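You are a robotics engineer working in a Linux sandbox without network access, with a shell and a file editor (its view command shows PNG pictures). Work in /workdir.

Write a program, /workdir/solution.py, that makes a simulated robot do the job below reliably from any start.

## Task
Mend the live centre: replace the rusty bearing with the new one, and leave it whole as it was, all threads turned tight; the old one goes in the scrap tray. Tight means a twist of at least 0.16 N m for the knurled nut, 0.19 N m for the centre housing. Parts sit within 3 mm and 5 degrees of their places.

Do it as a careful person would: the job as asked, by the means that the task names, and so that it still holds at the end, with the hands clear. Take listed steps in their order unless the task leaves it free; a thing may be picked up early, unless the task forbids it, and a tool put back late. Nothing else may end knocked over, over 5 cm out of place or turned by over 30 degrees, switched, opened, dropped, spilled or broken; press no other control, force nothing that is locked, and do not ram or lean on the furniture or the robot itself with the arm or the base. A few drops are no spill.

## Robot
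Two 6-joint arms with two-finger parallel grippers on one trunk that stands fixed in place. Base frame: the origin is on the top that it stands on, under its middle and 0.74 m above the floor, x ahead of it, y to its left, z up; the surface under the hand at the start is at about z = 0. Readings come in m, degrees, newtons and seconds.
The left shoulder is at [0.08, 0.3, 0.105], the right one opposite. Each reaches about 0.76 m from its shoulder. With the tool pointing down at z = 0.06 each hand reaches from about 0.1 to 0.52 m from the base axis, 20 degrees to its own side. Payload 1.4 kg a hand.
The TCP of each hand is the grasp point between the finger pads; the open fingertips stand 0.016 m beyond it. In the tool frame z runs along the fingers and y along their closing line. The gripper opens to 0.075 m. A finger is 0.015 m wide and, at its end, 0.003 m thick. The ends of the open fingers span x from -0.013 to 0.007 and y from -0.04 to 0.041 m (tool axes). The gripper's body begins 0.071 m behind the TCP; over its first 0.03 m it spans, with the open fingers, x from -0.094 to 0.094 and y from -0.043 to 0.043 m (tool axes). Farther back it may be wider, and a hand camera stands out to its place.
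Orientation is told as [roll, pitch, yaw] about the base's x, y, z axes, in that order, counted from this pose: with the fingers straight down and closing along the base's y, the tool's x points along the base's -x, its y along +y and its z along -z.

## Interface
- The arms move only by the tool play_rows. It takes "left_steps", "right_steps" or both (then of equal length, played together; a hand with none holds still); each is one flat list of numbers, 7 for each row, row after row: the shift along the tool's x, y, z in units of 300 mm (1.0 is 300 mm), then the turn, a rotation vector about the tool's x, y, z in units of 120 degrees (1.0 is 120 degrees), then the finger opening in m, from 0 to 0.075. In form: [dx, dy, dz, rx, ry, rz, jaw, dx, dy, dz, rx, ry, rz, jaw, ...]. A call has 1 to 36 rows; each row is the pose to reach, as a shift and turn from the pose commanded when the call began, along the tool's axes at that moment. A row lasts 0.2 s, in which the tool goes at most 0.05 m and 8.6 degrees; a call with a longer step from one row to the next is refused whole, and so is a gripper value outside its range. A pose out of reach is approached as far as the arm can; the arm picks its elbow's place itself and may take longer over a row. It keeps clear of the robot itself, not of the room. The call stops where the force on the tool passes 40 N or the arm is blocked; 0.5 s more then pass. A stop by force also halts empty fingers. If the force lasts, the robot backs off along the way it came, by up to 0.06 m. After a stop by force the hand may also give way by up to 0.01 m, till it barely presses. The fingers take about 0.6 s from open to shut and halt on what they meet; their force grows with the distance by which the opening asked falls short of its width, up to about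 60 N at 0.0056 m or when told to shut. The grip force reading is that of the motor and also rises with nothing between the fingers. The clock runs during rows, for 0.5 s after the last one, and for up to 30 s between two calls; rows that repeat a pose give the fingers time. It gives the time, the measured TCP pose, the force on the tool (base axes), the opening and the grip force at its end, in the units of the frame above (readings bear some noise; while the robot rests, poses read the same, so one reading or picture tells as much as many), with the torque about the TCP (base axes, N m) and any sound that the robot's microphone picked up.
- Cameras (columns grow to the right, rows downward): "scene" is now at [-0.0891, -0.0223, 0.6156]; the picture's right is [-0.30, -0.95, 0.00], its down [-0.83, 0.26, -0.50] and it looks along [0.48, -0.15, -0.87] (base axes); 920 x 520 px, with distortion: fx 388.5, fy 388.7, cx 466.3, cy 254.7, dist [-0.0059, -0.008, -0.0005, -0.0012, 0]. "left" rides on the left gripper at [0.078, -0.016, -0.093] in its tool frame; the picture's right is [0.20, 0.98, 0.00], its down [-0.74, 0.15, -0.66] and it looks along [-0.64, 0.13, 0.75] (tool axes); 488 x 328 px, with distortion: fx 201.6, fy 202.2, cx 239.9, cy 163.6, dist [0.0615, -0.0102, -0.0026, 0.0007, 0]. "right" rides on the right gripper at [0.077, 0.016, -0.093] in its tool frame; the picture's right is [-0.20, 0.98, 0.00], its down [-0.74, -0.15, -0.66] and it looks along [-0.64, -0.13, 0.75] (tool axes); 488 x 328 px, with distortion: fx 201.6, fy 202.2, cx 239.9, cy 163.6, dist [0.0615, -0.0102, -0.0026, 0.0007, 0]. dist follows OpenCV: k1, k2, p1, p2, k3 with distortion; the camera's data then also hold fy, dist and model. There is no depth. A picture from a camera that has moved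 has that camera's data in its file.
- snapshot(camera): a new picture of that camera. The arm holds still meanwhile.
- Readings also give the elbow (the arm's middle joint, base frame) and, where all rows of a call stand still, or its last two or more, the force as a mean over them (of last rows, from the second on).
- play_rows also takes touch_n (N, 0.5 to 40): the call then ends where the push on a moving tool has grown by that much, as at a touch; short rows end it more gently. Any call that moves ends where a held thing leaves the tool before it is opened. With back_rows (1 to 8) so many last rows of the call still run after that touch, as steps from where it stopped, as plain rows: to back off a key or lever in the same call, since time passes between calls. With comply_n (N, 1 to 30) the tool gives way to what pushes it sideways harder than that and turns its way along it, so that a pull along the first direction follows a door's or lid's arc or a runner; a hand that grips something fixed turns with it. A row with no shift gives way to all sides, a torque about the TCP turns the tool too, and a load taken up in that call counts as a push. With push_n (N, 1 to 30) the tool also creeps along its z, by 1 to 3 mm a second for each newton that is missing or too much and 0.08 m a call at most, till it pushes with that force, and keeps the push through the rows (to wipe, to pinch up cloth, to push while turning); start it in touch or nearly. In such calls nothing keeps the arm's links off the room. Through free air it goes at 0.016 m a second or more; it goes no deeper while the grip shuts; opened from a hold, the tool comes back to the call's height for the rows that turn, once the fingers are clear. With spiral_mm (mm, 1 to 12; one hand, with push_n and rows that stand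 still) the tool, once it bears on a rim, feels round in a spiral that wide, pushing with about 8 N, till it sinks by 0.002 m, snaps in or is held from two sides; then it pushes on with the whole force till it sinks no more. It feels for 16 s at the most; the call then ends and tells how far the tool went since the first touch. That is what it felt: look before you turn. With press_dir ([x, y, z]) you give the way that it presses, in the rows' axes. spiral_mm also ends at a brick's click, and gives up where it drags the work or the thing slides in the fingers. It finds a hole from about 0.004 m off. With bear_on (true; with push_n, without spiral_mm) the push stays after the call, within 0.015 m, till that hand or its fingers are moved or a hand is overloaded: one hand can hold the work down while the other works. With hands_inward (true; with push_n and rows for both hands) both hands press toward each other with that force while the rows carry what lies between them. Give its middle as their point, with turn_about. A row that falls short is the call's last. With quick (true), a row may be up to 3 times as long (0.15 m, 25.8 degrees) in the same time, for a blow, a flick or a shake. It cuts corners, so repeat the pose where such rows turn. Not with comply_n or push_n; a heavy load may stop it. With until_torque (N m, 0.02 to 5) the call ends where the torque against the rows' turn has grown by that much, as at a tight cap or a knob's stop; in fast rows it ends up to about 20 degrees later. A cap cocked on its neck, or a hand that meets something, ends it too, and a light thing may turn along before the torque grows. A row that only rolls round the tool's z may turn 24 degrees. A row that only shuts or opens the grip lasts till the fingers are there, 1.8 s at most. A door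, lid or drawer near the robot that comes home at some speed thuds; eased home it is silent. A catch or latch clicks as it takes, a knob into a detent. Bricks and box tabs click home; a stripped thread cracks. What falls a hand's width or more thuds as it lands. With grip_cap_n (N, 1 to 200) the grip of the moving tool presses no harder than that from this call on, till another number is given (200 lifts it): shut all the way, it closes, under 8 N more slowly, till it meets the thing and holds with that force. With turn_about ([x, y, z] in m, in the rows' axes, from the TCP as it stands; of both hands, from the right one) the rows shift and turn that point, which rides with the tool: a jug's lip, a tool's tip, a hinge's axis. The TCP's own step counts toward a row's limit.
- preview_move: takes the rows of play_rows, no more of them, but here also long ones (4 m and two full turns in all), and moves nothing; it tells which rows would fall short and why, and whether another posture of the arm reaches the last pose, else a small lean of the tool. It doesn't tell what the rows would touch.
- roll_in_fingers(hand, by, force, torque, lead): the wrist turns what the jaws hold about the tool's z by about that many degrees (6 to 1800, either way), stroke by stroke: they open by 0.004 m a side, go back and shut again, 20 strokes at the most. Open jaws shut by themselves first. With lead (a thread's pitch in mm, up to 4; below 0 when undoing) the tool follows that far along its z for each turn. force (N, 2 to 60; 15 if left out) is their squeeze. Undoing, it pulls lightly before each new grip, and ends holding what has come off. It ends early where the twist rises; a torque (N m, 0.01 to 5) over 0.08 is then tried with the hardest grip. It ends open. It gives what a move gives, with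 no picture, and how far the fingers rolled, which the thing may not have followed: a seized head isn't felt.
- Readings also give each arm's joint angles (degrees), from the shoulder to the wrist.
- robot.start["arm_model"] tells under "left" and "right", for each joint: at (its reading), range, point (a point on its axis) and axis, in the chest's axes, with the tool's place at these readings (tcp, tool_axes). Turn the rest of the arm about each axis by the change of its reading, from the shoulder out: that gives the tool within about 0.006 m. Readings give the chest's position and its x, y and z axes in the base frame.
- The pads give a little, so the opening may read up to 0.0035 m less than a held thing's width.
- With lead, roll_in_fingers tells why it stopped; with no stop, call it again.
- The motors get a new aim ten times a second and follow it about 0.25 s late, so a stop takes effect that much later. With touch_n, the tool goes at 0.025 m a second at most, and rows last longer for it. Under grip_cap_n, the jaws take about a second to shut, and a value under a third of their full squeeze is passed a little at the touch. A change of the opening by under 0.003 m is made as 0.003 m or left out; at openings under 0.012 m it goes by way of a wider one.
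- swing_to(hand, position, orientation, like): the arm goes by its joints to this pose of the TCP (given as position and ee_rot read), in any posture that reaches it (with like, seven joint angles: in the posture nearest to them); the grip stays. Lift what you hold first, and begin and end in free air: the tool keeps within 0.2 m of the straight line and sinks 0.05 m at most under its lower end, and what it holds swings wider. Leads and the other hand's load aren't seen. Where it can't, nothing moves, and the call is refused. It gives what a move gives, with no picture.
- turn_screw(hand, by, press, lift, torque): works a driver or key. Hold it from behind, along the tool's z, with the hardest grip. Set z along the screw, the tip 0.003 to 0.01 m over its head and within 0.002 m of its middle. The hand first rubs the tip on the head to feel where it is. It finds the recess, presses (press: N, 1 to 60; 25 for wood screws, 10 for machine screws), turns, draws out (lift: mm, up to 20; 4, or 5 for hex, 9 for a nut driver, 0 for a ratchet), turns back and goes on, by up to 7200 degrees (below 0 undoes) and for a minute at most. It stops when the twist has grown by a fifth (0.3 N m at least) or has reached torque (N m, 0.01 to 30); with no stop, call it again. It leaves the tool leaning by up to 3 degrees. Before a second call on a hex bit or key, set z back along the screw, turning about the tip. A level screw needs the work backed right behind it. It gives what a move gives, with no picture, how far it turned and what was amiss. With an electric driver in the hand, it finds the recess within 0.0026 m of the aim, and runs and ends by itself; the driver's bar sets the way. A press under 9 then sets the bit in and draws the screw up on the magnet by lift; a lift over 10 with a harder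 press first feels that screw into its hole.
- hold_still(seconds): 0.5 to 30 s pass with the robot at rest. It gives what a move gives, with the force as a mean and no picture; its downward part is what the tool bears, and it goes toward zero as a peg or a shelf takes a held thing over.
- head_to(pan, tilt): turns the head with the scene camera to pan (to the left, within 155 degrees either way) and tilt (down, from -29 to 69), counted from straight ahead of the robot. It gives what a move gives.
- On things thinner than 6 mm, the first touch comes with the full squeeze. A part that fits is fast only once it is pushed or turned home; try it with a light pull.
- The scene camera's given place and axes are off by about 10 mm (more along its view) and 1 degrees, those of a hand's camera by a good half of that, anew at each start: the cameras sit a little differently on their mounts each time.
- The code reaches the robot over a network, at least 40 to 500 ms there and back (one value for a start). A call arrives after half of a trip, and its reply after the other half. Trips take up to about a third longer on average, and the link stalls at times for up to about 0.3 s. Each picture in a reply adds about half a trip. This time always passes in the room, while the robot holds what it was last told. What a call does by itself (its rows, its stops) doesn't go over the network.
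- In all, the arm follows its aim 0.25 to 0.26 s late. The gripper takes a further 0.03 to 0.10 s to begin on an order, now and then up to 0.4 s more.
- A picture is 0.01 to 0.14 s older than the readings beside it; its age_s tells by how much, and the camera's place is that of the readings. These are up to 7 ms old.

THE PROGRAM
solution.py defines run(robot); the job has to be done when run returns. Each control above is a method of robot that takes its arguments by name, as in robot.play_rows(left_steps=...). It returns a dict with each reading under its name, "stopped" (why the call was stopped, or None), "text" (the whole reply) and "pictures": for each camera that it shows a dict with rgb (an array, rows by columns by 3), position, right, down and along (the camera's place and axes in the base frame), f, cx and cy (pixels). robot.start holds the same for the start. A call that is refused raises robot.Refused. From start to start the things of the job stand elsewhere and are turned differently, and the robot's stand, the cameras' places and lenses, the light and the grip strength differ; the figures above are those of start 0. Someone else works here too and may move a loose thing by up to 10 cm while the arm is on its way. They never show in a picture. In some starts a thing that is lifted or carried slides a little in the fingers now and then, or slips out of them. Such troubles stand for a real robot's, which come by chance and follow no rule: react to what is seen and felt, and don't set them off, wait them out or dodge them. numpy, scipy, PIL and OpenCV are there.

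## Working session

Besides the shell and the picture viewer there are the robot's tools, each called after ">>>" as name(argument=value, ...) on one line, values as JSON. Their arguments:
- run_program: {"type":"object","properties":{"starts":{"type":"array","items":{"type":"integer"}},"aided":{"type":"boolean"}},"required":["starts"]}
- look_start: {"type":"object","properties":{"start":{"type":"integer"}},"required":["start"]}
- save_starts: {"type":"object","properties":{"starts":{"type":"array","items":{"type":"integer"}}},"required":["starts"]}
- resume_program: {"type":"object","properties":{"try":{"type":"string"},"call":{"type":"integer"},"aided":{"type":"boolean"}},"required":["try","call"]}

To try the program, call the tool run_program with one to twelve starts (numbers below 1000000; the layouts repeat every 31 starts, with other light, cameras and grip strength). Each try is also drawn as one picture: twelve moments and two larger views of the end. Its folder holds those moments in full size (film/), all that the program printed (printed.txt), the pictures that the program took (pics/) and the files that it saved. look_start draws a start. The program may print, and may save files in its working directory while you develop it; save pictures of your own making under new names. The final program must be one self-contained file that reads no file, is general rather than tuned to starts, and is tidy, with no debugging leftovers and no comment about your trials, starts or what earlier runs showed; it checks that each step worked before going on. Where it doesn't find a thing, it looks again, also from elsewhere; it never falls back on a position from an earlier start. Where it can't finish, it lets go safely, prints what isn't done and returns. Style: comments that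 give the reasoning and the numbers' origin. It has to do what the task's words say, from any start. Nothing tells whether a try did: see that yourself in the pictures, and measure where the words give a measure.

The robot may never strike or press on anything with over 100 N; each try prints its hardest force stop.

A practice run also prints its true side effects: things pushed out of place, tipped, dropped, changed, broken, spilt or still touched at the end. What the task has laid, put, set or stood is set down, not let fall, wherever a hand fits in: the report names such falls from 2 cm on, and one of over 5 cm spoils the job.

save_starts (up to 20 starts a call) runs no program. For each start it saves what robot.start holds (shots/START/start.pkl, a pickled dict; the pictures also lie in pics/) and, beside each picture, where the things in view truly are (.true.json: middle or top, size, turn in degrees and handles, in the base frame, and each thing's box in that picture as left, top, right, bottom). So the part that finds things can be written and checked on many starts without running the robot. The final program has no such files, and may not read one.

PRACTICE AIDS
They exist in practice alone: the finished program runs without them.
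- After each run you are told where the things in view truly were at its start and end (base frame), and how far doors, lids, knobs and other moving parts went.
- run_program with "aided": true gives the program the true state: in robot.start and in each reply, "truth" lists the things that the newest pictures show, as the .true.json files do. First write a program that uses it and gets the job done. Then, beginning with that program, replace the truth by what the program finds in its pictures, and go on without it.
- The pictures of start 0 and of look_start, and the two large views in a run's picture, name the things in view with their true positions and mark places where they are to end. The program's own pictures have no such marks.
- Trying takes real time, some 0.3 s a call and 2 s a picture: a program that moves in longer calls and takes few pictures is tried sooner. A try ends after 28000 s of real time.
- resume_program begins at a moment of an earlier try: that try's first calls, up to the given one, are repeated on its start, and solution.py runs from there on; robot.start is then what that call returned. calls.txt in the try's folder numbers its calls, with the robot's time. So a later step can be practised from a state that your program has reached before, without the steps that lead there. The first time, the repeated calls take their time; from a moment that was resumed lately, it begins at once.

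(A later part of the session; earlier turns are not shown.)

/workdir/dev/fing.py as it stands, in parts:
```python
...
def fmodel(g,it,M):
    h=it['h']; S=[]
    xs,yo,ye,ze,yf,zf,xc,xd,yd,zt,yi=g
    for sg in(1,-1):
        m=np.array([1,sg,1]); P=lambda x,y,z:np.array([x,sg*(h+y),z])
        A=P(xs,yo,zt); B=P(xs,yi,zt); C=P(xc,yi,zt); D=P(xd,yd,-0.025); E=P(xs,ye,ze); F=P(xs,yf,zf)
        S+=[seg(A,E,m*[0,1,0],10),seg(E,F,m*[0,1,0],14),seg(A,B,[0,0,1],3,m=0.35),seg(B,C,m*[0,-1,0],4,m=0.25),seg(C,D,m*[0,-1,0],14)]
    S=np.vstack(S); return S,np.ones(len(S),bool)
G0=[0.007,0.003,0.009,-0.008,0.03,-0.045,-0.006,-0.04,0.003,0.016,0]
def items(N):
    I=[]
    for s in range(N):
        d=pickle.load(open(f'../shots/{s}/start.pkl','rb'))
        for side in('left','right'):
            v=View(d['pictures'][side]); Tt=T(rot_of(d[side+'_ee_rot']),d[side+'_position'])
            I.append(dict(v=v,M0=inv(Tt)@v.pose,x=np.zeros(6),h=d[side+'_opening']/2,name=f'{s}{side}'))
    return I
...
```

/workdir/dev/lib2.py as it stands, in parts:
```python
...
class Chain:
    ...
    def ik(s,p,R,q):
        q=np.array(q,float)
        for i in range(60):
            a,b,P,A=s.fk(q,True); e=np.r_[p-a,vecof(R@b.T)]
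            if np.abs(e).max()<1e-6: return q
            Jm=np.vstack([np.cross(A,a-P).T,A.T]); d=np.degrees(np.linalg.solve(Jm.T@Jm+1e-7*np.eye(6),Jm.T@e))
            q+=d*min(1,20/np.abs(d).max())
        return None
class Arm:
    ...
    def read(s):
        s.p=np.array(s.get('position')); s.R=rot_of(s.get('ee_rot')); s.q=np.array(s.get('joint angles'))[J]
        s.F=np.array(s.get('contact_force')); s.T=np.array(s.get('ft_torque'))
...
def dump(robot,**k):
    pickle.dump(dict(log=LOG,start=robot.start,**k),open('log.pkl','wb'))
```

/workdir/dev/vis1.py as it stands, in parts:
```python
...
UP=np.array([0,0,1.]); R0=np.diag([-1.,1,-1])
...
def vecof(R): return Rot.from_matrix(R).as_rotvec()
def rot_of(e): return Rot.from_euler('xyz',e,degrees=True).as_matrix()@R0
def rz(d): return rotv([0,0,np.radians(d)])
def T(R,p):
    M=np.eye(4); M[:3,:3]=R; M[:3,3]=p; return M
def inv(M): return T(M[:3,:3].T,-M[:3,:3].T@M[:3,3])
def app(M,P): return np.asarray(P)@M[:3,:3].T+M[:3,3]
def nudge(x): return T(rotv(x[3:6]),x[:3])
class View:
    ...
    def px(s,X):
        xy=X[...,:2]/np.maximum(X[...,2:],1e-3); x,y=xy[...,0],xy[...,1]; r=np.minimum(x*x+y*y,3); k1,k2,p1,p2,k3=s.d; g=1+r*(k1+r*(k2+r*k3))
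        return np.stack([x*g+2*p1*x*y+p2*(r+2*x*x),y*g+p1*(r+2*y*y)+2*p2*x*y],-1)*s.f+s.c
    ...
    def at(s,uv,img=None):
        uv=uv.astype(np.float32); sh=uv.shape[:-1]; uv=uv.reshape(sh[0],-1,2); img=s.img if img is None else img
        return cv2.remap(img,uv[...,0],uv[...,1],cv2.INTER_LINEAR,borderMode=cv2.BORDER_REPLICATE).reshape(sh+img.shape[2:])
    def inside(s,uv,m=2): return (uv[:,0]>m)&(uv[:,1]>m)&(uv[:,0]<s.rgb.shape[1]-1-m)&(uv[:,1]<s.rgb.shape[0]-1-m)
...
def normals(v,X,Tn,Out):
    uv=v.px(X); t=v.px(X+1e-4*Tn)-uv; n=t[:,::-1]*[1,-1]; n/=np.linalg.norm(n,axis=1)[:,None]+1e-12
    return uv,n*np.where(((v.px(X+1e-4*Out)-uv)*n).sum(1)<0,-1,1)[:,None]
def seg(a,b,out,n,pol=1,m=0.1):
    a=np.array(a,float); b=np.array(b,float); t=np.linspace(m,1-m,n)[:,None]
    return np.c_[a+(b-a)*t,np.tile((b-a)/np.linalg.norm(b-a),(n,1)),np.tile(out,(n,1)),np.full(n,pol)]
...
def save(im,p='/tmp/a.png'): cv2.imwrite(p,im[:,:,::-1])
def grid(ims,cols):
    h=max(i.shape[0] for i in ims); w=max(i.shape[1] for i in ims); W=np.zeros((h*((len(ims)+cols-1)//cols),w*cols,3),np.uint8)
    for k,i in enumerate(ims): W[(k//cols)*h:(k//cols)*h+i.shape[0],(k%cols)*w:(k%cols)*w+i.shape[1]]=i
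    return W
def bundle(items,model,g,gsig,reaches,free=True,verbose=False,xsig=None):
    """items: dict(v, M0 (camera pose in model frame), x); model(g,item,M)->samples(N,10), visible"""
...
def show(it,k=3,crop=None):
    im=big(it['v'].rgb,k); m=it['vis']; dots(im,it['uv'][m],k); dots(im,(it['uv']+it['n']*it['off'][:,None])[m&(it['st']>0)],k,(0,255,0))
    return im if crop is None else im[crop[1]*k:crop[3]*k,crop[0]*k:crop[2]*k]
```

View /tmp/a.png

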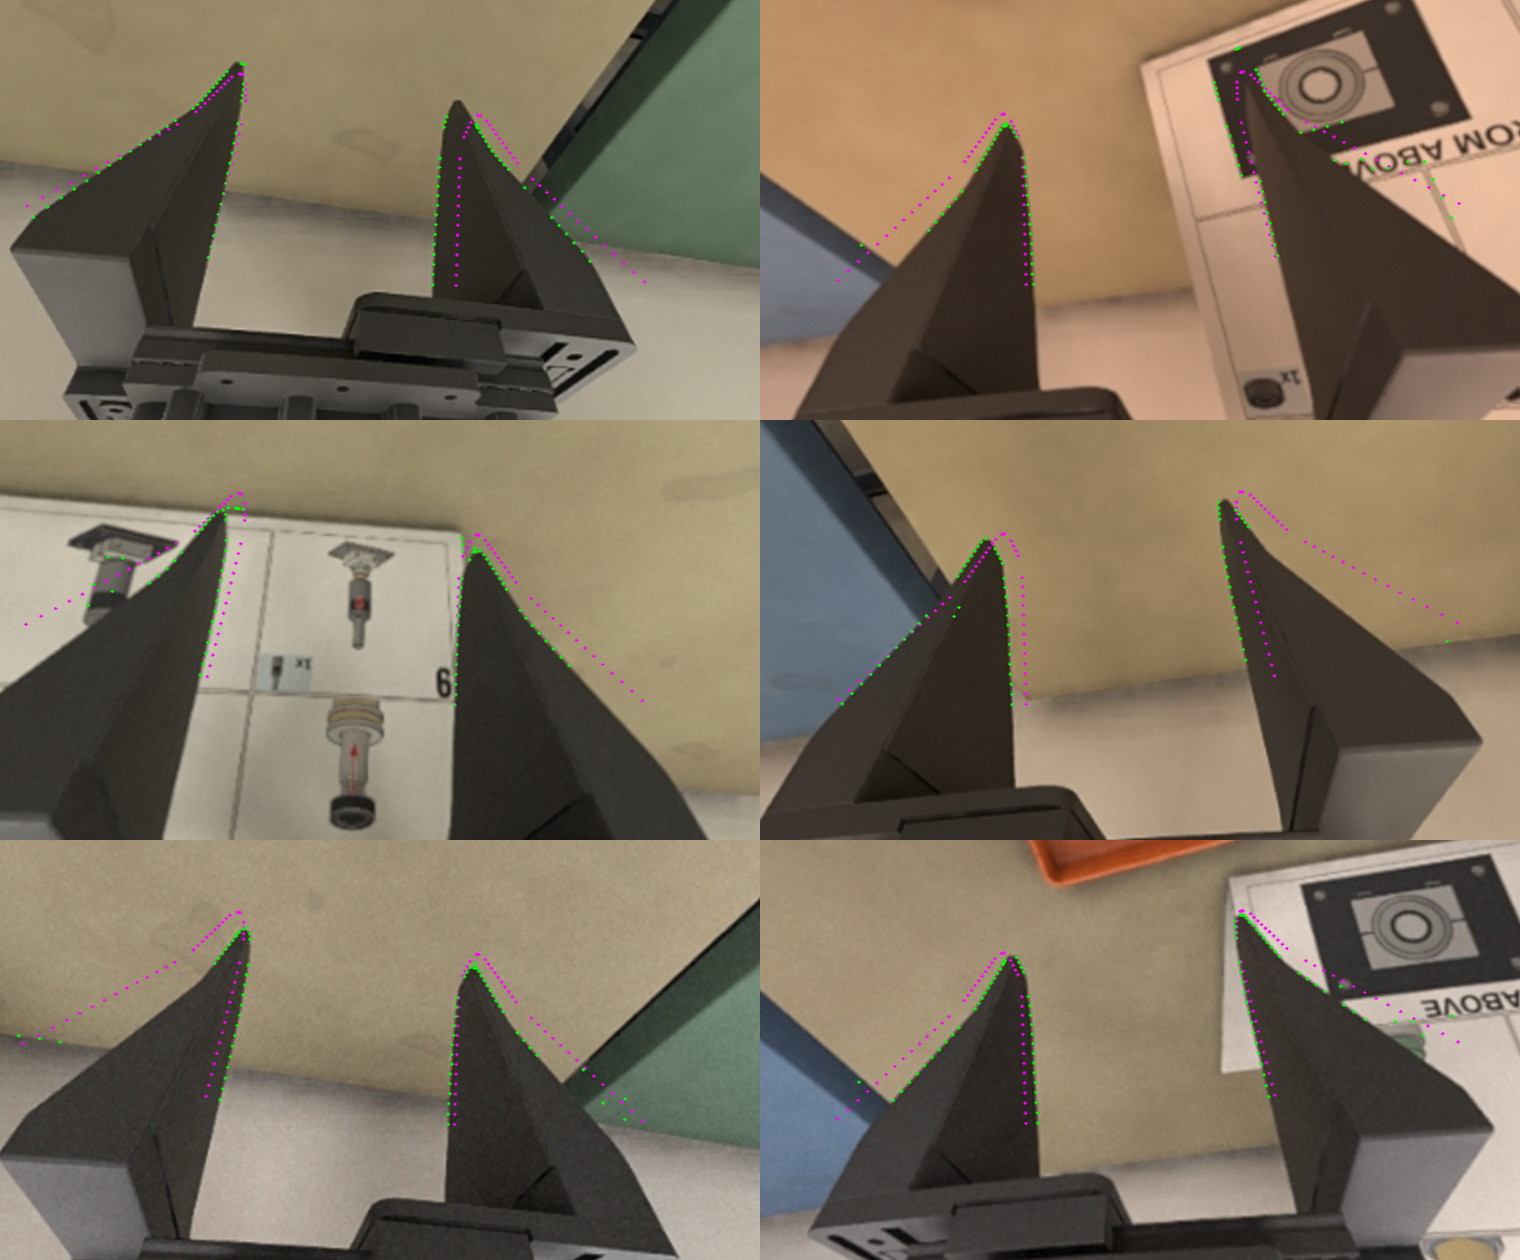

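```bash
cd /workdir/dev; cat >> vis1.py <<'E'
def search(v,S,M,cands,gap=2.0,cap=0.5,prior=None):
    W=inv(M); X=app(W,S[:,:3]); uv,n=normals(v,X,S[:,3:6]@W[:3,:3].T,S[:,6:9]@W[:3,:3].T)
    L=np.log(cv2.GaussianBlur(v.img.mean(2),(0,0),0.4*gap)+12); out=[]
    for c in np.array_split(cands,len(cands)//2000+1):
        q=v.px((X[None]-c[:,None,:3])@Rot.from_rotvec(c[:,3:]).as_matrix())
        d=v.at(q+gap*n,L)-v.at(q-gap*n,L); d=np.where(S[:,9]==0,np.abs(d),d*S[:,9])
        out.append(np.clip(d,-cap,cap).mean(1)/cap)
    out=np.concatenate(out); k=np.argmax(out-(0 if prior is None else prior)); return cands[k].copy(),out[k]
def lattice(*ax): return np.stack(np.meshgrid(*[np.atleast_1d(a) for a in ax],indexing='ij'),-1).reshape(-1,len(ax)).astype(float)
E
cat > /tmp/f2.py <<'E'
import sys; sys.path.insert(0,'/workdir/dev')
from fing import *
np.set_printoptions(precision=2,suppress=True,linewidth=200)
I=items(40); g=np.array(G0); g[4]=0.026
C=lattice(np.arange(-.014,.0141,.0015),np.arange(-.014,.0141,.0015),np.arange(-.024,.0241,.003),0,0,0)
xs=[.004,.004,.008]+[.008]*3
for rnd in range(2):
    for i in I: i['x'],i['sc']=search(i['v'],fmodel(g,i,None)[0],i['M0'],C)
    gs=np.full(11,3e-3); gs[[5,9]]=1e-5
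    g,sd=bundle(I,fmodel,g,gs,[5,5,4,3,3,2,2,2],xsig=xs); print(g*1000,sd*1000,np.mean([i['good'] for i in I]))
X=np.array([i['x'] for i in I]); X[:,:3]*=1000; X[:,3:]*=57.3
print(X[::2].mean(0),X[1::2].mean(0),X.std(0),X.min(0),X.max(0),sep='\n'); print(np.sort([i['good'] for i in I])); print(np.sqrt(np.diag(I[0]['cov']))*[1e3,1e3,1e3,57,57,57])
save(grid([show(i,4,(90,100,400,260)) for i in I[2:5]],1))
E
python3 /tmp/f2.py
```

```text
[  5.28   2.84   7.61 -10.84  21.92 -45.    -7.56 -42.65   1.55  16.     0.03] [0.53 0.27 0.3  0.21 0.24 0.01 0.56 0.59 0.25 0.01 0.25] 0.956388888888889
[  5.12   2.83   7.6  -10.86  21.89 -45.    -7.72 -42.84   1.54  16.     0.02] [0.53 0.27 0.3  0.21 0.24 0.01 0.56 0.59 0.25 0.01 0.25] 0.9588888888888889
[ 0.11 -0.34  0.   -0.03  0.08  0.17]
[ 0.1  -0.05  1.67  0.07  0.12 -0.05]
[3.25 3.23 6.19 0.34 0.27 0.34]
[ -8.03  -7.27 -13.1   -0.8   -0.66  -0.75]
[ 6.85  8.49 18.84  0.87  0.78  0.98]
[0.73 0.8  0.82 0.83 0.86 0.87 0.88 0.89 0.89 0.89 0.91 0.92 0.93 0.93 0.93 0.94 0.94 0.94 0.94 0.96 0.96 0.96 0.96 0.96 0.96 0.97 0.97 0.97 0.97 0.97 0.97 0.97 0.97 0.97 0.97 0.97 0.97 0.97 0.98
 0.98 0.98 0.98 0.98 0.98 0.98 0.98 0.98 0.98 0.98 0.98 0.99 0.99 0.99 0.99 0.99 0.99 0.99 0.99 0.99 0.99 0.99 0.99 0.99 0.99 0.99 0.99 0.99 1.   1.   1.   1.   1.   1.   1.   1.   1.   1.   1.
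 1.   1.  ]
[0.69 0.35 0.23 0.15 0.25 0.1 ]
```

View /tmp/a.png

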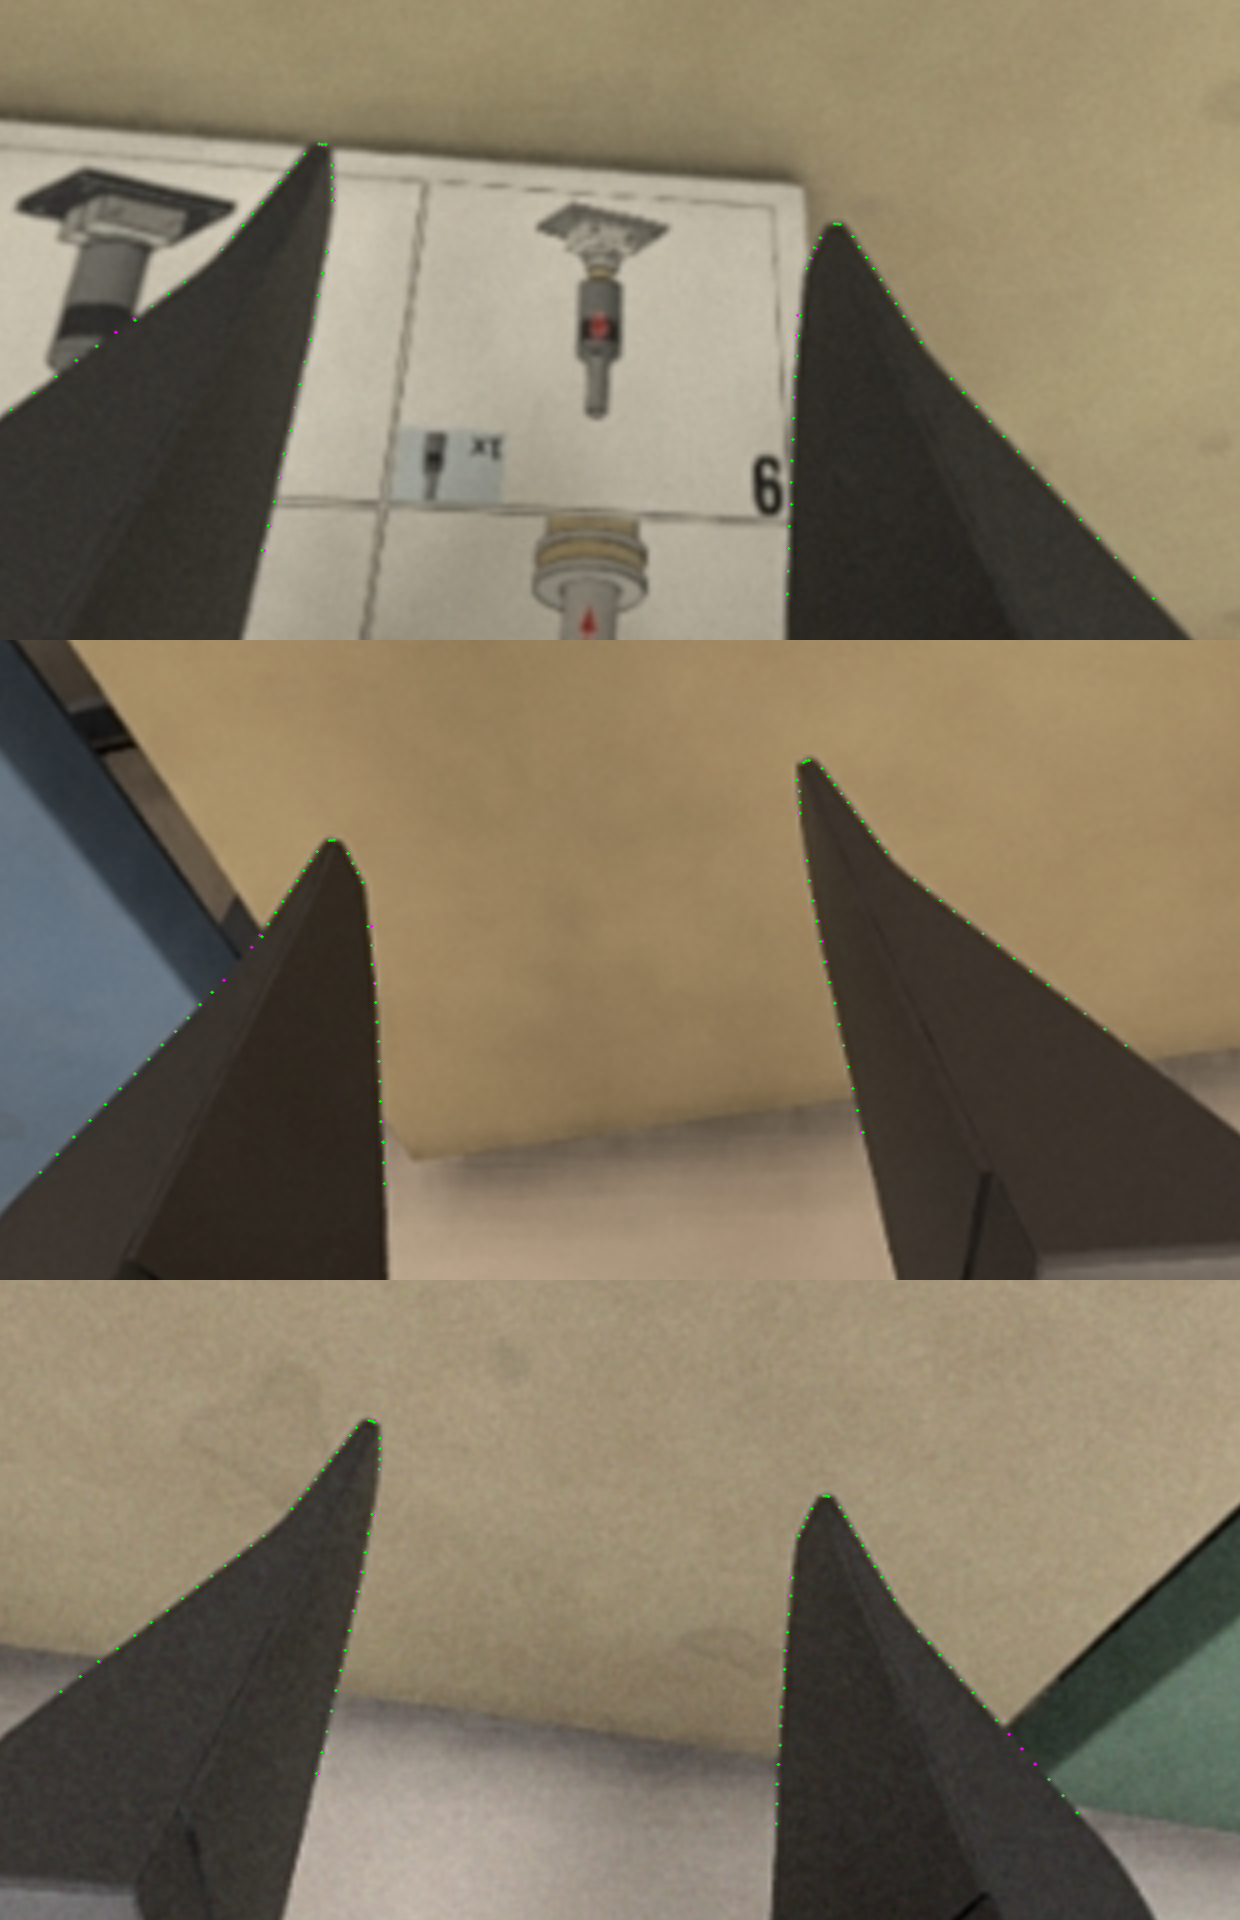

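```bash
cd /workdir/dev; cat >> vis1.py <<'E'
FG=np.array([5.12,2.83,7.6,-10.86,21.89,-45,-7.72,-42.84,1.54,16,0.02])/1000
def finger_edges(opening):
    h=opening/2; S=[]; xs,yo,ye,ze,yf,zf,xc,xd,yd,zt,yi=FG
    for sg in(1,-1):
        m=np.array([1,sg,1]); P=lambda x,y,z:np.array([x,sg*(h+y),z])
        A=P(xs,yo,zt); B=P(xs,yi,zt); C=P(xc,yi,zt); D=P(xd,yd,-0.025); E=P(xs,ye,ze); F=P(xs,yf,zf)
        S+=[seg(A,E,m*[0,1,0],10),seg(E,F,m*[0,1,0],14),seg(A,B,[0,0,1],3,m=0.35),seg(B,C,m*[0,-1,0],4,m=0.25),seg(C,D,m*[0,-1,0],14)]
    return np.vstack(S)
def mount(d,side):
    v=View(d['pictures'][side]); it=dict(v=v,M0=inv(T(rot_of(d[side+'_ee_rot']),d[side+'_position']))@v.pose)
    S=finger_edges(d[side+'_opening']); it['x'],_=search(v,S,it['M0'],lattice(np.arange(-.014,.0141,.0015),np.arange(-.014,.0141,.0015),np.arange(-.024,.0241,.003),0,0,0))
    bundle([it],lambda g,i,M:(S,np.ones(len(S),bool)),[0],[1],[5,4,3,2,2],free=False,xsig=[.004,.004,.008]+[.006]*3)
    return it['M0']@nudge(it['x'])
def finger_mask(v,Mt,opening,grow=3):
    m=np.zeros(v.rgb.shape[:2],np.uint8); h=opening/2
    for sg in(1,-1):
        for P in([(5,3,16),(5,0,16),(-8,0,16),(5,7.6,-11),(-43,1.5,-25),(5,0,-25)],[(5,7.6,-11),(5,0,-11),(-43,1.5,-25),(6,30,-60),(6,0,-60),(-60,3,-60)]):
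            P=np.array(P)/1000; P[:,1]=sg*(h+P[:,1]); cv2.fillConvexPoly(m,cv2.convexHull(v.px(app(inv(Mt),P)).round().astype(np.int32)),1)
    return cv2.dilate(m,np.ones((2*grow+1,)*2,np.uint8)).astype(np.float32)
def behind_cyl(P,C,r,z0,z1,c=(0,0)):
    d=C-P; o=P[:,:2]-c; a=(d[:,:2]**2).sum(1); b=(o*d[:,:2]).sum(1); q=b*b-a*((o*o).sum(1)-r*r); s=np.sqrt(np.maximum(q,0))
    dz=np.where(np.abs(d[:,2])<1e-9,1e-9,d[:,2]); ta,tb=(z0-P[:,2])/dz,(z1-P[:,2])/dz
    lo=np.maximum.reduce([(-b-s)/a,np.minimum(ta,tb),np.zeros(len(P))]); hi=np.minimum.reduce([(-b+s)/a,np.maximum(ta,tb),np.ones(len(P))])
    return (q>0)&(hi-lo>0.004)
def behind_box(P,C,lo,hi):
    d=C-P+1e-12; a,b=(np.array(lo)-P)/d,(np.array(hi)-P)/d
    return np.minimum(np.maximum(a,b).min(1),1)-np.maximum(np.minimum(a,b).max(1),0)>0.004
def arc(C,r,z,a0,a1,n,out,pol,c=(0,0)):
    """a from the side that faces the camera; out=(radial,vertical)"""
    a=np.arctan2(C[1]-c[1],C[0]-c[0])+np.radians(np.linspace(a0,a1,n)); e=np.c_[np.cos(a),np.sin(a),0*a]
    return np.c_[e*r+[c[0],c[1],z],np.cross(UP,e),e*out[0]+UP*out[1],np.full(n,pol)]
def flanks(C,r,z0,z1,n,pol,c=(0,0)):
    d=C[:2]-c; a=np.arctan2(d[1],d[0]); b=np.arccos(min(r/np.linalg.norm(d),1)); S=[]
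    for t in(a+b,a-b):
        e=np.array([np.cos(t),np.sin(t),0]); S.append(seg(e*r+[c[0],c[1],z0],e*r+[c[0],c[1],z1],e,n,pol))
    return np.vstack(S)
def box_edges(C,a,b,zt,zb,n,pol):
    S=[]
    for k,e in enumerate(([1,0,0],[0,1,0],[-1,0,0],[0,-1,0])):
        e=np.array(e,float); t=np.cross(UP,e); h,l=(a,b) if k%2==0 else (b,a); z=zb if C@e>h else zt
        S.append(seg(e*h-t*l+UP*z,e*h+t*l+UP*z,e,n,pol,0.06))
    return np.vstack(S)
E
cat > fixcal.py <<'E'
from vis1 import *
np.set_printoptions(precision=2,suppress=True,linewidth=200)
def hmodel(g,it,M):
    a,b,zt,ba,bb,bz,rb,z0,z1,rs,ztop,rt,zsh=g; C=M[:3,3]
    base=np.vstack([box_edges(C,a,b,zt,0,16,1),box_edges(C,ba,bb,bz,bz,10,-1)])
    vis=~behind_cyl(base[:,:3],C,0.0255,0.04,0.142)&~behind_cyl(base[:,:3],C,0.014,0.14,0.204)
    vis[:64]&=~behind_box(base[:64,:3],C,(-ba-.002,-bb-.002,0),(ba+.002,bb+.002,bz+.002))
    H=np.vstack([flanks(C,rb,z0,z1,6,1),arc(C,rb,z0,-55,55,12,(0,-1),1),arc(C,rb,z1,-55,55,12,(0,1),1),flanks(C,rs,0.155,0.198,10,0),arc(C,rt,ztop,120,240,12,(1,1),0),arc(C,0.0235,zsh,-55,55,10,(0,1),1)])
    S=np.vstack([base,H]); vis=np.r_[vis,np.ones(len(H),bool)]
    if C[2]<0.22: vis[-22:-10]=False
    vis&=it['v'].at(it['v'].px(app(inv(M),S[:,:3])),it['mask'])<0.5
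    return S,vis
G=np.array([45,65,10,26,35,40,23.5,101,127,11,202,10.5,136])/1000
def load(dirs):
    I=[]
    for d in dirs:
        D=pickle.load(open(d+'/log.pkl','rb')); st=D['start']; side=D['log'][0]['side']; Mt=mount(st,side)
        h=[t for t in st['truth'] if t['name']=='centre housing'][0]; F=T(rz(h['yaw']+90),h['centre'][:2]+[0])
        for e in D['log']:
            if e['tag']=='snap' and e['cam']==side:
                v=View(e['pic']); r=e['r']; Tt=T(rot_of(r[side+'_ee_rot']),r[side+'_position'])
                I.append(dict(v=v,M0=inv(F)@Tt@Mt,Mt=Mt,F=F,Tt=Tt,mask=finger_mask(v,Mt,r[side+'_opening']),run=d,q=r[side+'_joint angles'],side=side,st0={k:st[k] for k in('arm_model','chest position')},truth=e['truth']))
    return I
def coarse(it,model,g):
    S,vis=model(g,it,it['M0']); S=S[vis&it['v'].inside(it['v'].px(app(inv(it['M0']),S[:,:3])),-10)]
    a=np.radians(np.arange(-8,8.1,.6))
    x,sc=search(it['v'],S,it['M0'],lattice(0,0,[-.008,0,.008],a,a,np.radians([-6,-3,0,3,6])),gap=2.5)
    it['x']=x; return sc
if __name__=='__main__':
    I=load(sorted(glob.glob('../runs/006*')))
    for it in I: it['sc']=coarse(it,hmodel,G)
    xs=[.01]*3+[.06]*3
    bundle(I,hmodel,G,[1]*13,[8,8,6],free=False,xsig=xs)
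    gs=np.full(13,3e-3); gs[[10]]=1e-5
    g,sd=bundle(I,hmodel,G,gs,[6,6,5,4,4,3,3,2,2,2],xsig=xs); print(g*1000,sd*1000,sep='\n')
    print(np.array([i['good'] for i in I]).reshape(6,-1))
    pickle.dump(I,open('/tmp/I.pkl','wb'))
    save(grid([show(I[k],3,(150,0,350,240)) for k in (1,2,4,11,20,47)],3))
E
python3 fixcal.py
```

```text
[ 44.91  62.16   9.51  26.08  32.07  33.9   23.77  97.28 124.99  10.8  202.     9.62 134.91]
[0.07 0.08 0.26 0.03 0.04 0.16 0.03 0.15 0.14 0.02 0.01 0.11 0.18]
[[0.81 0.84 0.62 0.45 0.35 0.55 0.9  0.62 0.6 ]
 [0.87 0.94 0.84 0.83 0.81 0.84 0.85 0.87 0.8 ]
 [0.92 0.9  0.87 0.94 0.82 0.85 0.86 0.87 0.88]
 [0.86 0.93 0.88 0.85 0.86 0.84 0.85 0.86 0.87]
 [0.85 0.89 0.78 0.88 0.88 0.86 0.92 0.9  0.84]
 [0.84 0.86 0.84 0.81 0.86 0.82 0.81 0.8  0.83]]
```

View /tmp/a.png

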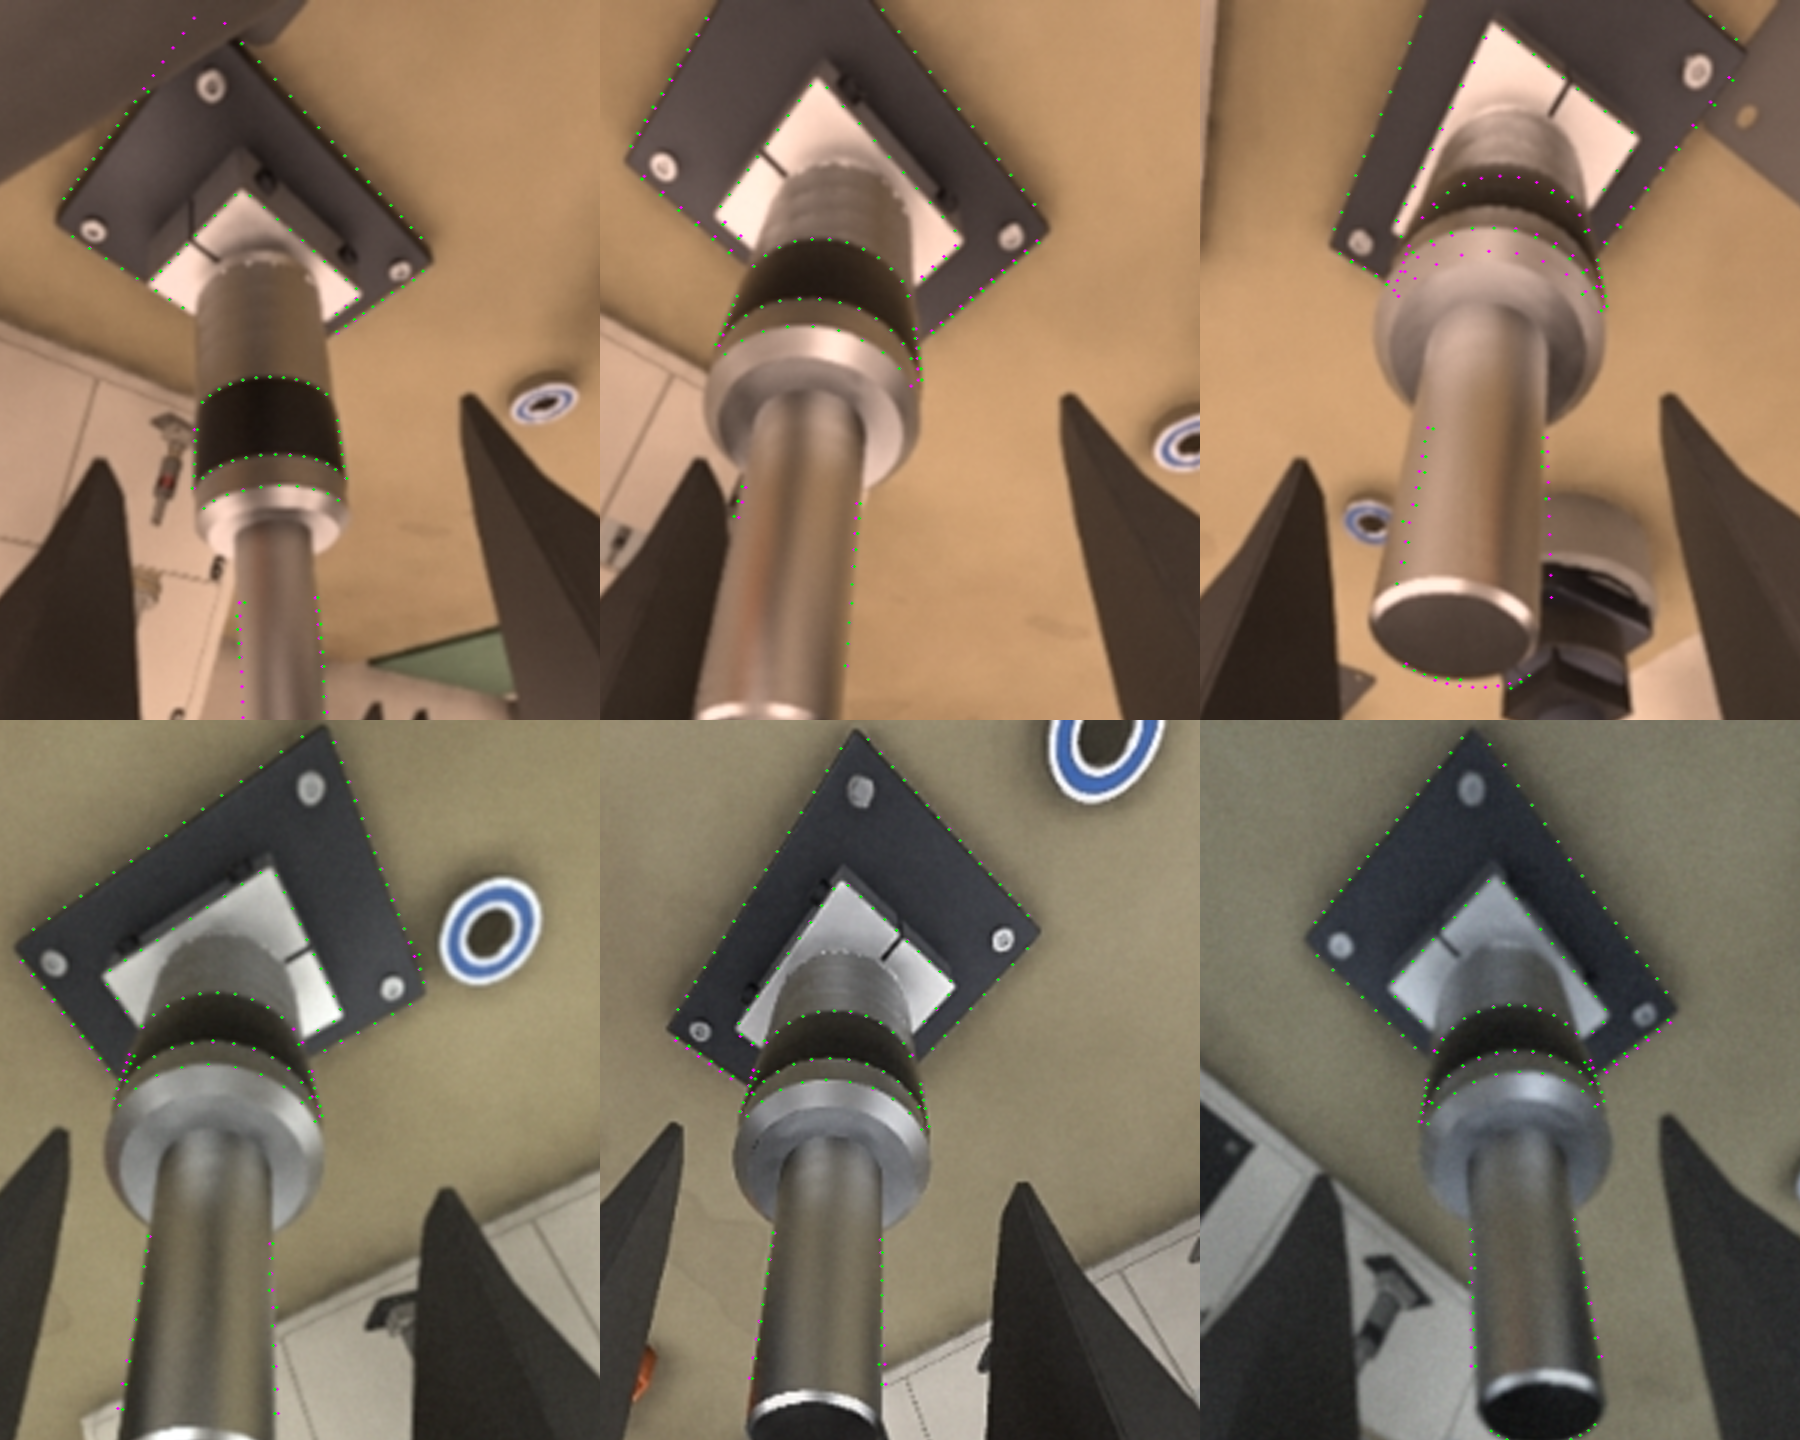

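```bash
cd /workdir/dev; cat > /tmp/e.py <<'E'
import sys,os; sys.path.insert(0,'/workdir/dev'); os.chdir('/tmp')
exec(open('/workdir/dev/lib2.py').read())
from vis1 import *
from scipy.optimize import least_squares
np.set_printoptions(precision=2,suppress=True,linewidth=200)
I=pickle.load(open('/tmp/I.pkl','rb'))
for run in sorted({i['run'] for i in I}):
    L=[i for i in I if i['run']==run and i['good']>0.75]; k=Chain(L[0]['st0']['arm_model'][L[0]['side']],np.array(L[0]['st0']['chest position'])); print(run)
    for i in L:
        Tt=i['F']@i['M0']@nudge(i['x'])@inv(i['Mt']); q=k.ik(i['Tt'][:3,3],i['Tt'][:3,:3],np.array(i['q'])[J]); qt=k.ik(Tt[:3,3],Tt[:3,:3],q)
        print(q.round(),'dp',(Tt[:3,3]-i['Tt'][:3,3])*1000,'dr',np.degrees(vecof(Tt[:3,:3]@i['Tt'][:3,:3].T)),'dq',qt-q)
E
python3 /tmp/e.py
```

```text
../runs/006_start0
[ 59. -46. 113.  87.  89.  -2.] dp [-13.97  11.18  11.57] dr [ 5.   -0.59 -4.2 ] dq [15.6  -1.49 -1.68 -0.58  8.2  18.12]
[ 62. -42. 123.  84.  92.   2.] dp [-12.39  12.55   7.05] dr [ 3.94 -1.87 -3.22] dq [10.47 -1.76 -0.91 -0.89  4.07 13.09]
[ 52. -15. 111.  85.  91.  28.] dp [-7.95 14.68  0.98] dr [ 2.1  -3.4  -6.22] dq [ 4.61 -2.02  0.59 -1.96  1.75 10.8 ]
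../runs/006_start1
[ 40. -45. 113.  85.  91.   1.] dp [ 1.56 11.93 -1.51] dr [2.85 1.12 0.16] dq [-4.53  1.   -0.46  2.05 -0.47 -4.61]
[ 40. -40. 123.  82.  90.  -1.] dp [ 4.22  8.7  -0.08] dr [2.66 1.19 0.32] dq [-2.84  1.95 -0.7   1.32  0.73 -2.77]
[ 40. -13. 109.  83.  89.  -1.] dp [3.52 9.26 0.56] dr [2.98 1.35 0.01] dq [-1.39  1.92 -1.09  2.1   1.46 -1.37]
[ 33. -13. 109.  84.  89.  29.] dp [1.88 5.39 1.17] dr [2.54 1.6  1.08] dq [-0.72  2.06 -1.49  2.14  1.28  0.41]
[ 27. -18. 112.  85.  89.  65.] dp [ 2.34  5.47 -2.02] dr [1.88 1.6  0.37] dq [-0.96  1.86 -0.79  1.19  0.99 -0.59]
[ 40. -13. 110.  84.  89.   3.] dp [4.71 9.66 0.66] dr [ 2.84  1.4  -1.93] dq [-1.33  2.02 -1.12  1.97  1.47 -3.2 ]
[ 48. -13. 110.  84.  89. -28.] dp [6.87 9.43 0.52] dr [ 3.34  0.75 -2.08] dq [-1.3   1.94 -0.91  1.91  1.88 -3.29]
[ 53. -18. 112.  85.  89. -62.] dp [ 8.32  8.48 -0.71] dr [ 3.53  0.07 -2.49] dq [-1.45  1.73 -0.44  1.54  2.12 -3.93]
[ 41. -13. 110.  84.  89.  -4.] dp [1.71 6.76 2.2 ] dr [2.93 1.19 1.84] dq [-1.    1.87 -1.33  2.27  1.42  0.9 ]
../runs/006_start3
[ 58. -30. 109.  75.  90.   0.] dp [ 0.7   7.21 -2.63] dr [ 3.08 -0.2  -3.06] dq [-0.27  0.91 -0.4   2.01  0.23 -3.77]
[ 58. -23. 115.  73.  90.   0.] dp [ 2.37  5.65 -0.94] dr [ 2.49  0.25 -3.49] dq [-0.46  1.28 -0.66  1.64  0.14 -4.1 ]
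[58.  3. 93. 82. 90. -0.] dp [ 1.97  7.2  -2.39] dr [ 2.79  1.26 -3.46] dq [-0.32  1.55 -0.6   2.09  0.41 -3.78]
[53.  4. 95. 83. 90. 30.] dp [ 0.17  4.01 -2.01] dr [ 1.61  1.37 -0.47] dq [-0.5   1.22 -0.45  1.34 -0.08 -0.98]
[ 49.  -2. 100.  83.  90.  67.] dp [-1.39  4.02 -1.27] dr [ 1.5   1.53 -1.25] dq [-0.34  1.23 -0.67  1.59 -0.11 -1.6 ]
[58.  3. 94. 83. 90.  4.] dp [ 6.37  6.95 -2.47] dr [ 2.15  1.18 -6.41] dq [-0.61  1.64 -0.7   1.53  0.4  -7.02]
[ 64.   3.  94.  83.  90. -31.] dp [ 6.02  3.83 -3.98] dr [ 2.62  0.77 -5.18] dq [-0.36  1.69 -0.38  1.38  0.7  -5.52]
[ 67.  -2. 100.  83.  90. -66.] dp [ 5.92  2.17 -3.42] dr [ 2.27  0.47 -6.64] dq [-0.57  1.01  0.08  1.2   0.67 -7.2 ]
[59.  4. 94. 83. 90. -4.] dp [ 1.45  3.59 -2.72] dr [ 2.32  0.98 -0.95] dq [-0.24  1.66 -0.65  1.48  0.42 -1.17]
../runs/006_start4
[ 43. -37. 111.  79.  89.  -1.] dp [-9.24  4.22  4.67] dr [2.12 0.69 0.95] dq [ 1.55 -1.08 -0.6   0.68 -1.52  1.45]
[ 44. -31. 120.  77.  90.  -0.] dp [-7.58  4.7   3.9 ] dr [2.5  0.68 0.89] dq [ 0.73 -1.41 -0.19  0.33 -2.24  0.44]
[ 44.  -4. 102.  82.  90.   0.] dp [-8.04  2.79  0.69] dr [2.31 1.14 0.16] dq [ 0.12 -1.51  1.13 -0.4  -2.46  0.02]
[ 50.  -5. 102.  83.  90. -29.] dp [-5.21  3.04 -0.47] dr [2.4  1.15 1.78] dq [ 0.02 -1.31  0.94 -0.69 -2.42 -1.77]
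[ 54. -10. 106.  83.  90. -65.] dp [-7.    5.01 -3.43] dr [1.86 1.05 1.57] dq [ 0.87 -1.09  1.32 -1.15 -1.94 -0.67]
[ 44.  -5. 103.  83.  90.  -4.] dp [-8.29  5.47  0.39] dr [ 2.53  0.88 -2.72] dq [ 0.11 -1.49  1.06 -0.75 -2.46  2.81]
[ 37.  -4. 103.  83.  90.  29.] dp [-5.09  5.82  0.13] dr [ 2.98  0.64 -2.6 ] dq [-0.48 -1.55  1.45 -1.23 -2.78  2.1 ]
[ 33. -10. 107.  83.  90.  65.] dp [-3.62  5.69  1.66] dr [ 3.53  0.43 -2.83] dq [-0.84 -1.87  1.61 -1.31 -3.17  2.06]
[ 43.  -4. 103.  83.  90.   3.] dp [-4.77  2.99  0.72] dr [2.73 0.78 1.18] dq [-0.22 -1.41  0.93 -0.77 -2.51 -1.42]
../runs/006_start5
[ 35. -46. 113.  86.  90.   1.] dp [-5.21 -5.16  3.06] dr [ 0.21  0.44 -0.96] dq [-1.91 -0.61 -0.96  1.82 -0.81 -0.64]
[ 35. -42. 123.  84.  90.   1.] dp [-1.55 -2.98  3.25] dr [ 0.28  0.27 -0.93] dq [-1.63 -0.28 -0.74  1.08 -0.56 -0.58]
[ 35. -15. 109.  84.  90.   0.] dp [-2.51 -2.46  4.06] dr [-0.44  0.54 -1.25] dq [-0.36  0.01 -0.84  1.52  0.08  0.88]
[ 42. -15. 109.  85.  90. -28.] dp [ 1.   -3.63  0.09] dr [-0.8   0.46  0.87] dq [-0.56  0.34 -0.12  0.65  0.28 -1.43]
[ 49. -20. 113.  85.  90. -63.] dp [ 0.42 -2.64 -0.24] dr [-0.96  0.25 -0.25] dq [-0.26  0.44 -0.11  0.55  0.45 -0.02]
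[ 35. -15. 110.  85.  90.  -4.] dp [-3.09 -1.23  3.5 ] dr [-0.43  0.48 -2.9 ] dq [-0.39 -0.01 -0.68  1.32  0.04  2.52]
[ 27. -15. 110.  85.  90.  28.] dp [-0.5   0.21  0.43] dr [-0.34  0.66 -3.39] dq [-0.56  0.3  -0.2   0.63 -0.03  2.84]
[ 21. -20. 113.  85.  90.  62.] dp [ 0.36 -0.75 -0.09] dr [ 0.16  0.52 -2.8 ] dq [-0.8  -0.04  0.12  0.34 -0.27  2.01]
[ 34. -15. 110.  85.  90.   3.] dp [-1.23 -4.03  3.83] dr [-0.46  0.49  0.43] dq [-0.57  0.01 -0.76  1.42  0.12 -1.01]
../runs/006_start9
[ 62. -24. 106.  72.  90.   1.] dp [ 0.64 -7.55 -1.97] dr [-2.09  2.26 -2.71] dq [-1.82  1.25 -0.94  2.62 -0.49  1.2 ]
[ 61. -17. 111.  71.  90.   1.] dp [ 0.15 -8.92  1.54] dr [-1.54  1.49 -2.73] dq [-1.73  0.3  -0.68  2.45 -0.28  1.11]
[61.  9. 87. 82. 90.  0.] dp [ 0.79 -9.46 -0.28] dr [-2.68  1.44 -2.77] dq [-1.32  1.01 -0.6   2.63  0.07  1.45]
[ 67.  10.  88.  84.  90. -30.] dp [ 3.9  -8.49 -0.29] dr [-2.2   0.91 -0.19] dq [-1.27  0.8  -0.41  1.99  0.12 -1.08]
[ 70.   4.  94.  83.  90. -68.] dp [ 2.43 -8.89 -2.81] dr [-2.44  0.75 -1.13] dq [-1.08  0.78  0.09  1.67  0.15  0.05]
[62.  9. 88. 83. 90. -3.] dp [ 0.3  -4.49 -0.03] dr [-1.93  0.98 -4.29] dq [-1.07  1.11 -0.87  1.9  -0.03  3.22]
[57.  9. 88. 83. 90. 31.] dp [ 0.28 -3.91  0.14] dr [-1.83  1.23 -4.3 ] dq [-1.01  0.9  -0.71  1.99 -0.08  3.3 ]
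[53.  4. 94. 83. 90. 67.] dp [ 2.4  -3.27 -1.48] dr [-1.78  1.43 -5.34] dq [-1.21  0.9  -0.4   1.74 -0.22  4.12]
[61.  9. 88. 83. 90.  4.] dp [ 3.49 -7.84 -0.84] dr [-2.14  1.24 -0.54] dq [-1.36  1.08 -0.59  1.98 -0.01 -0.83]
```

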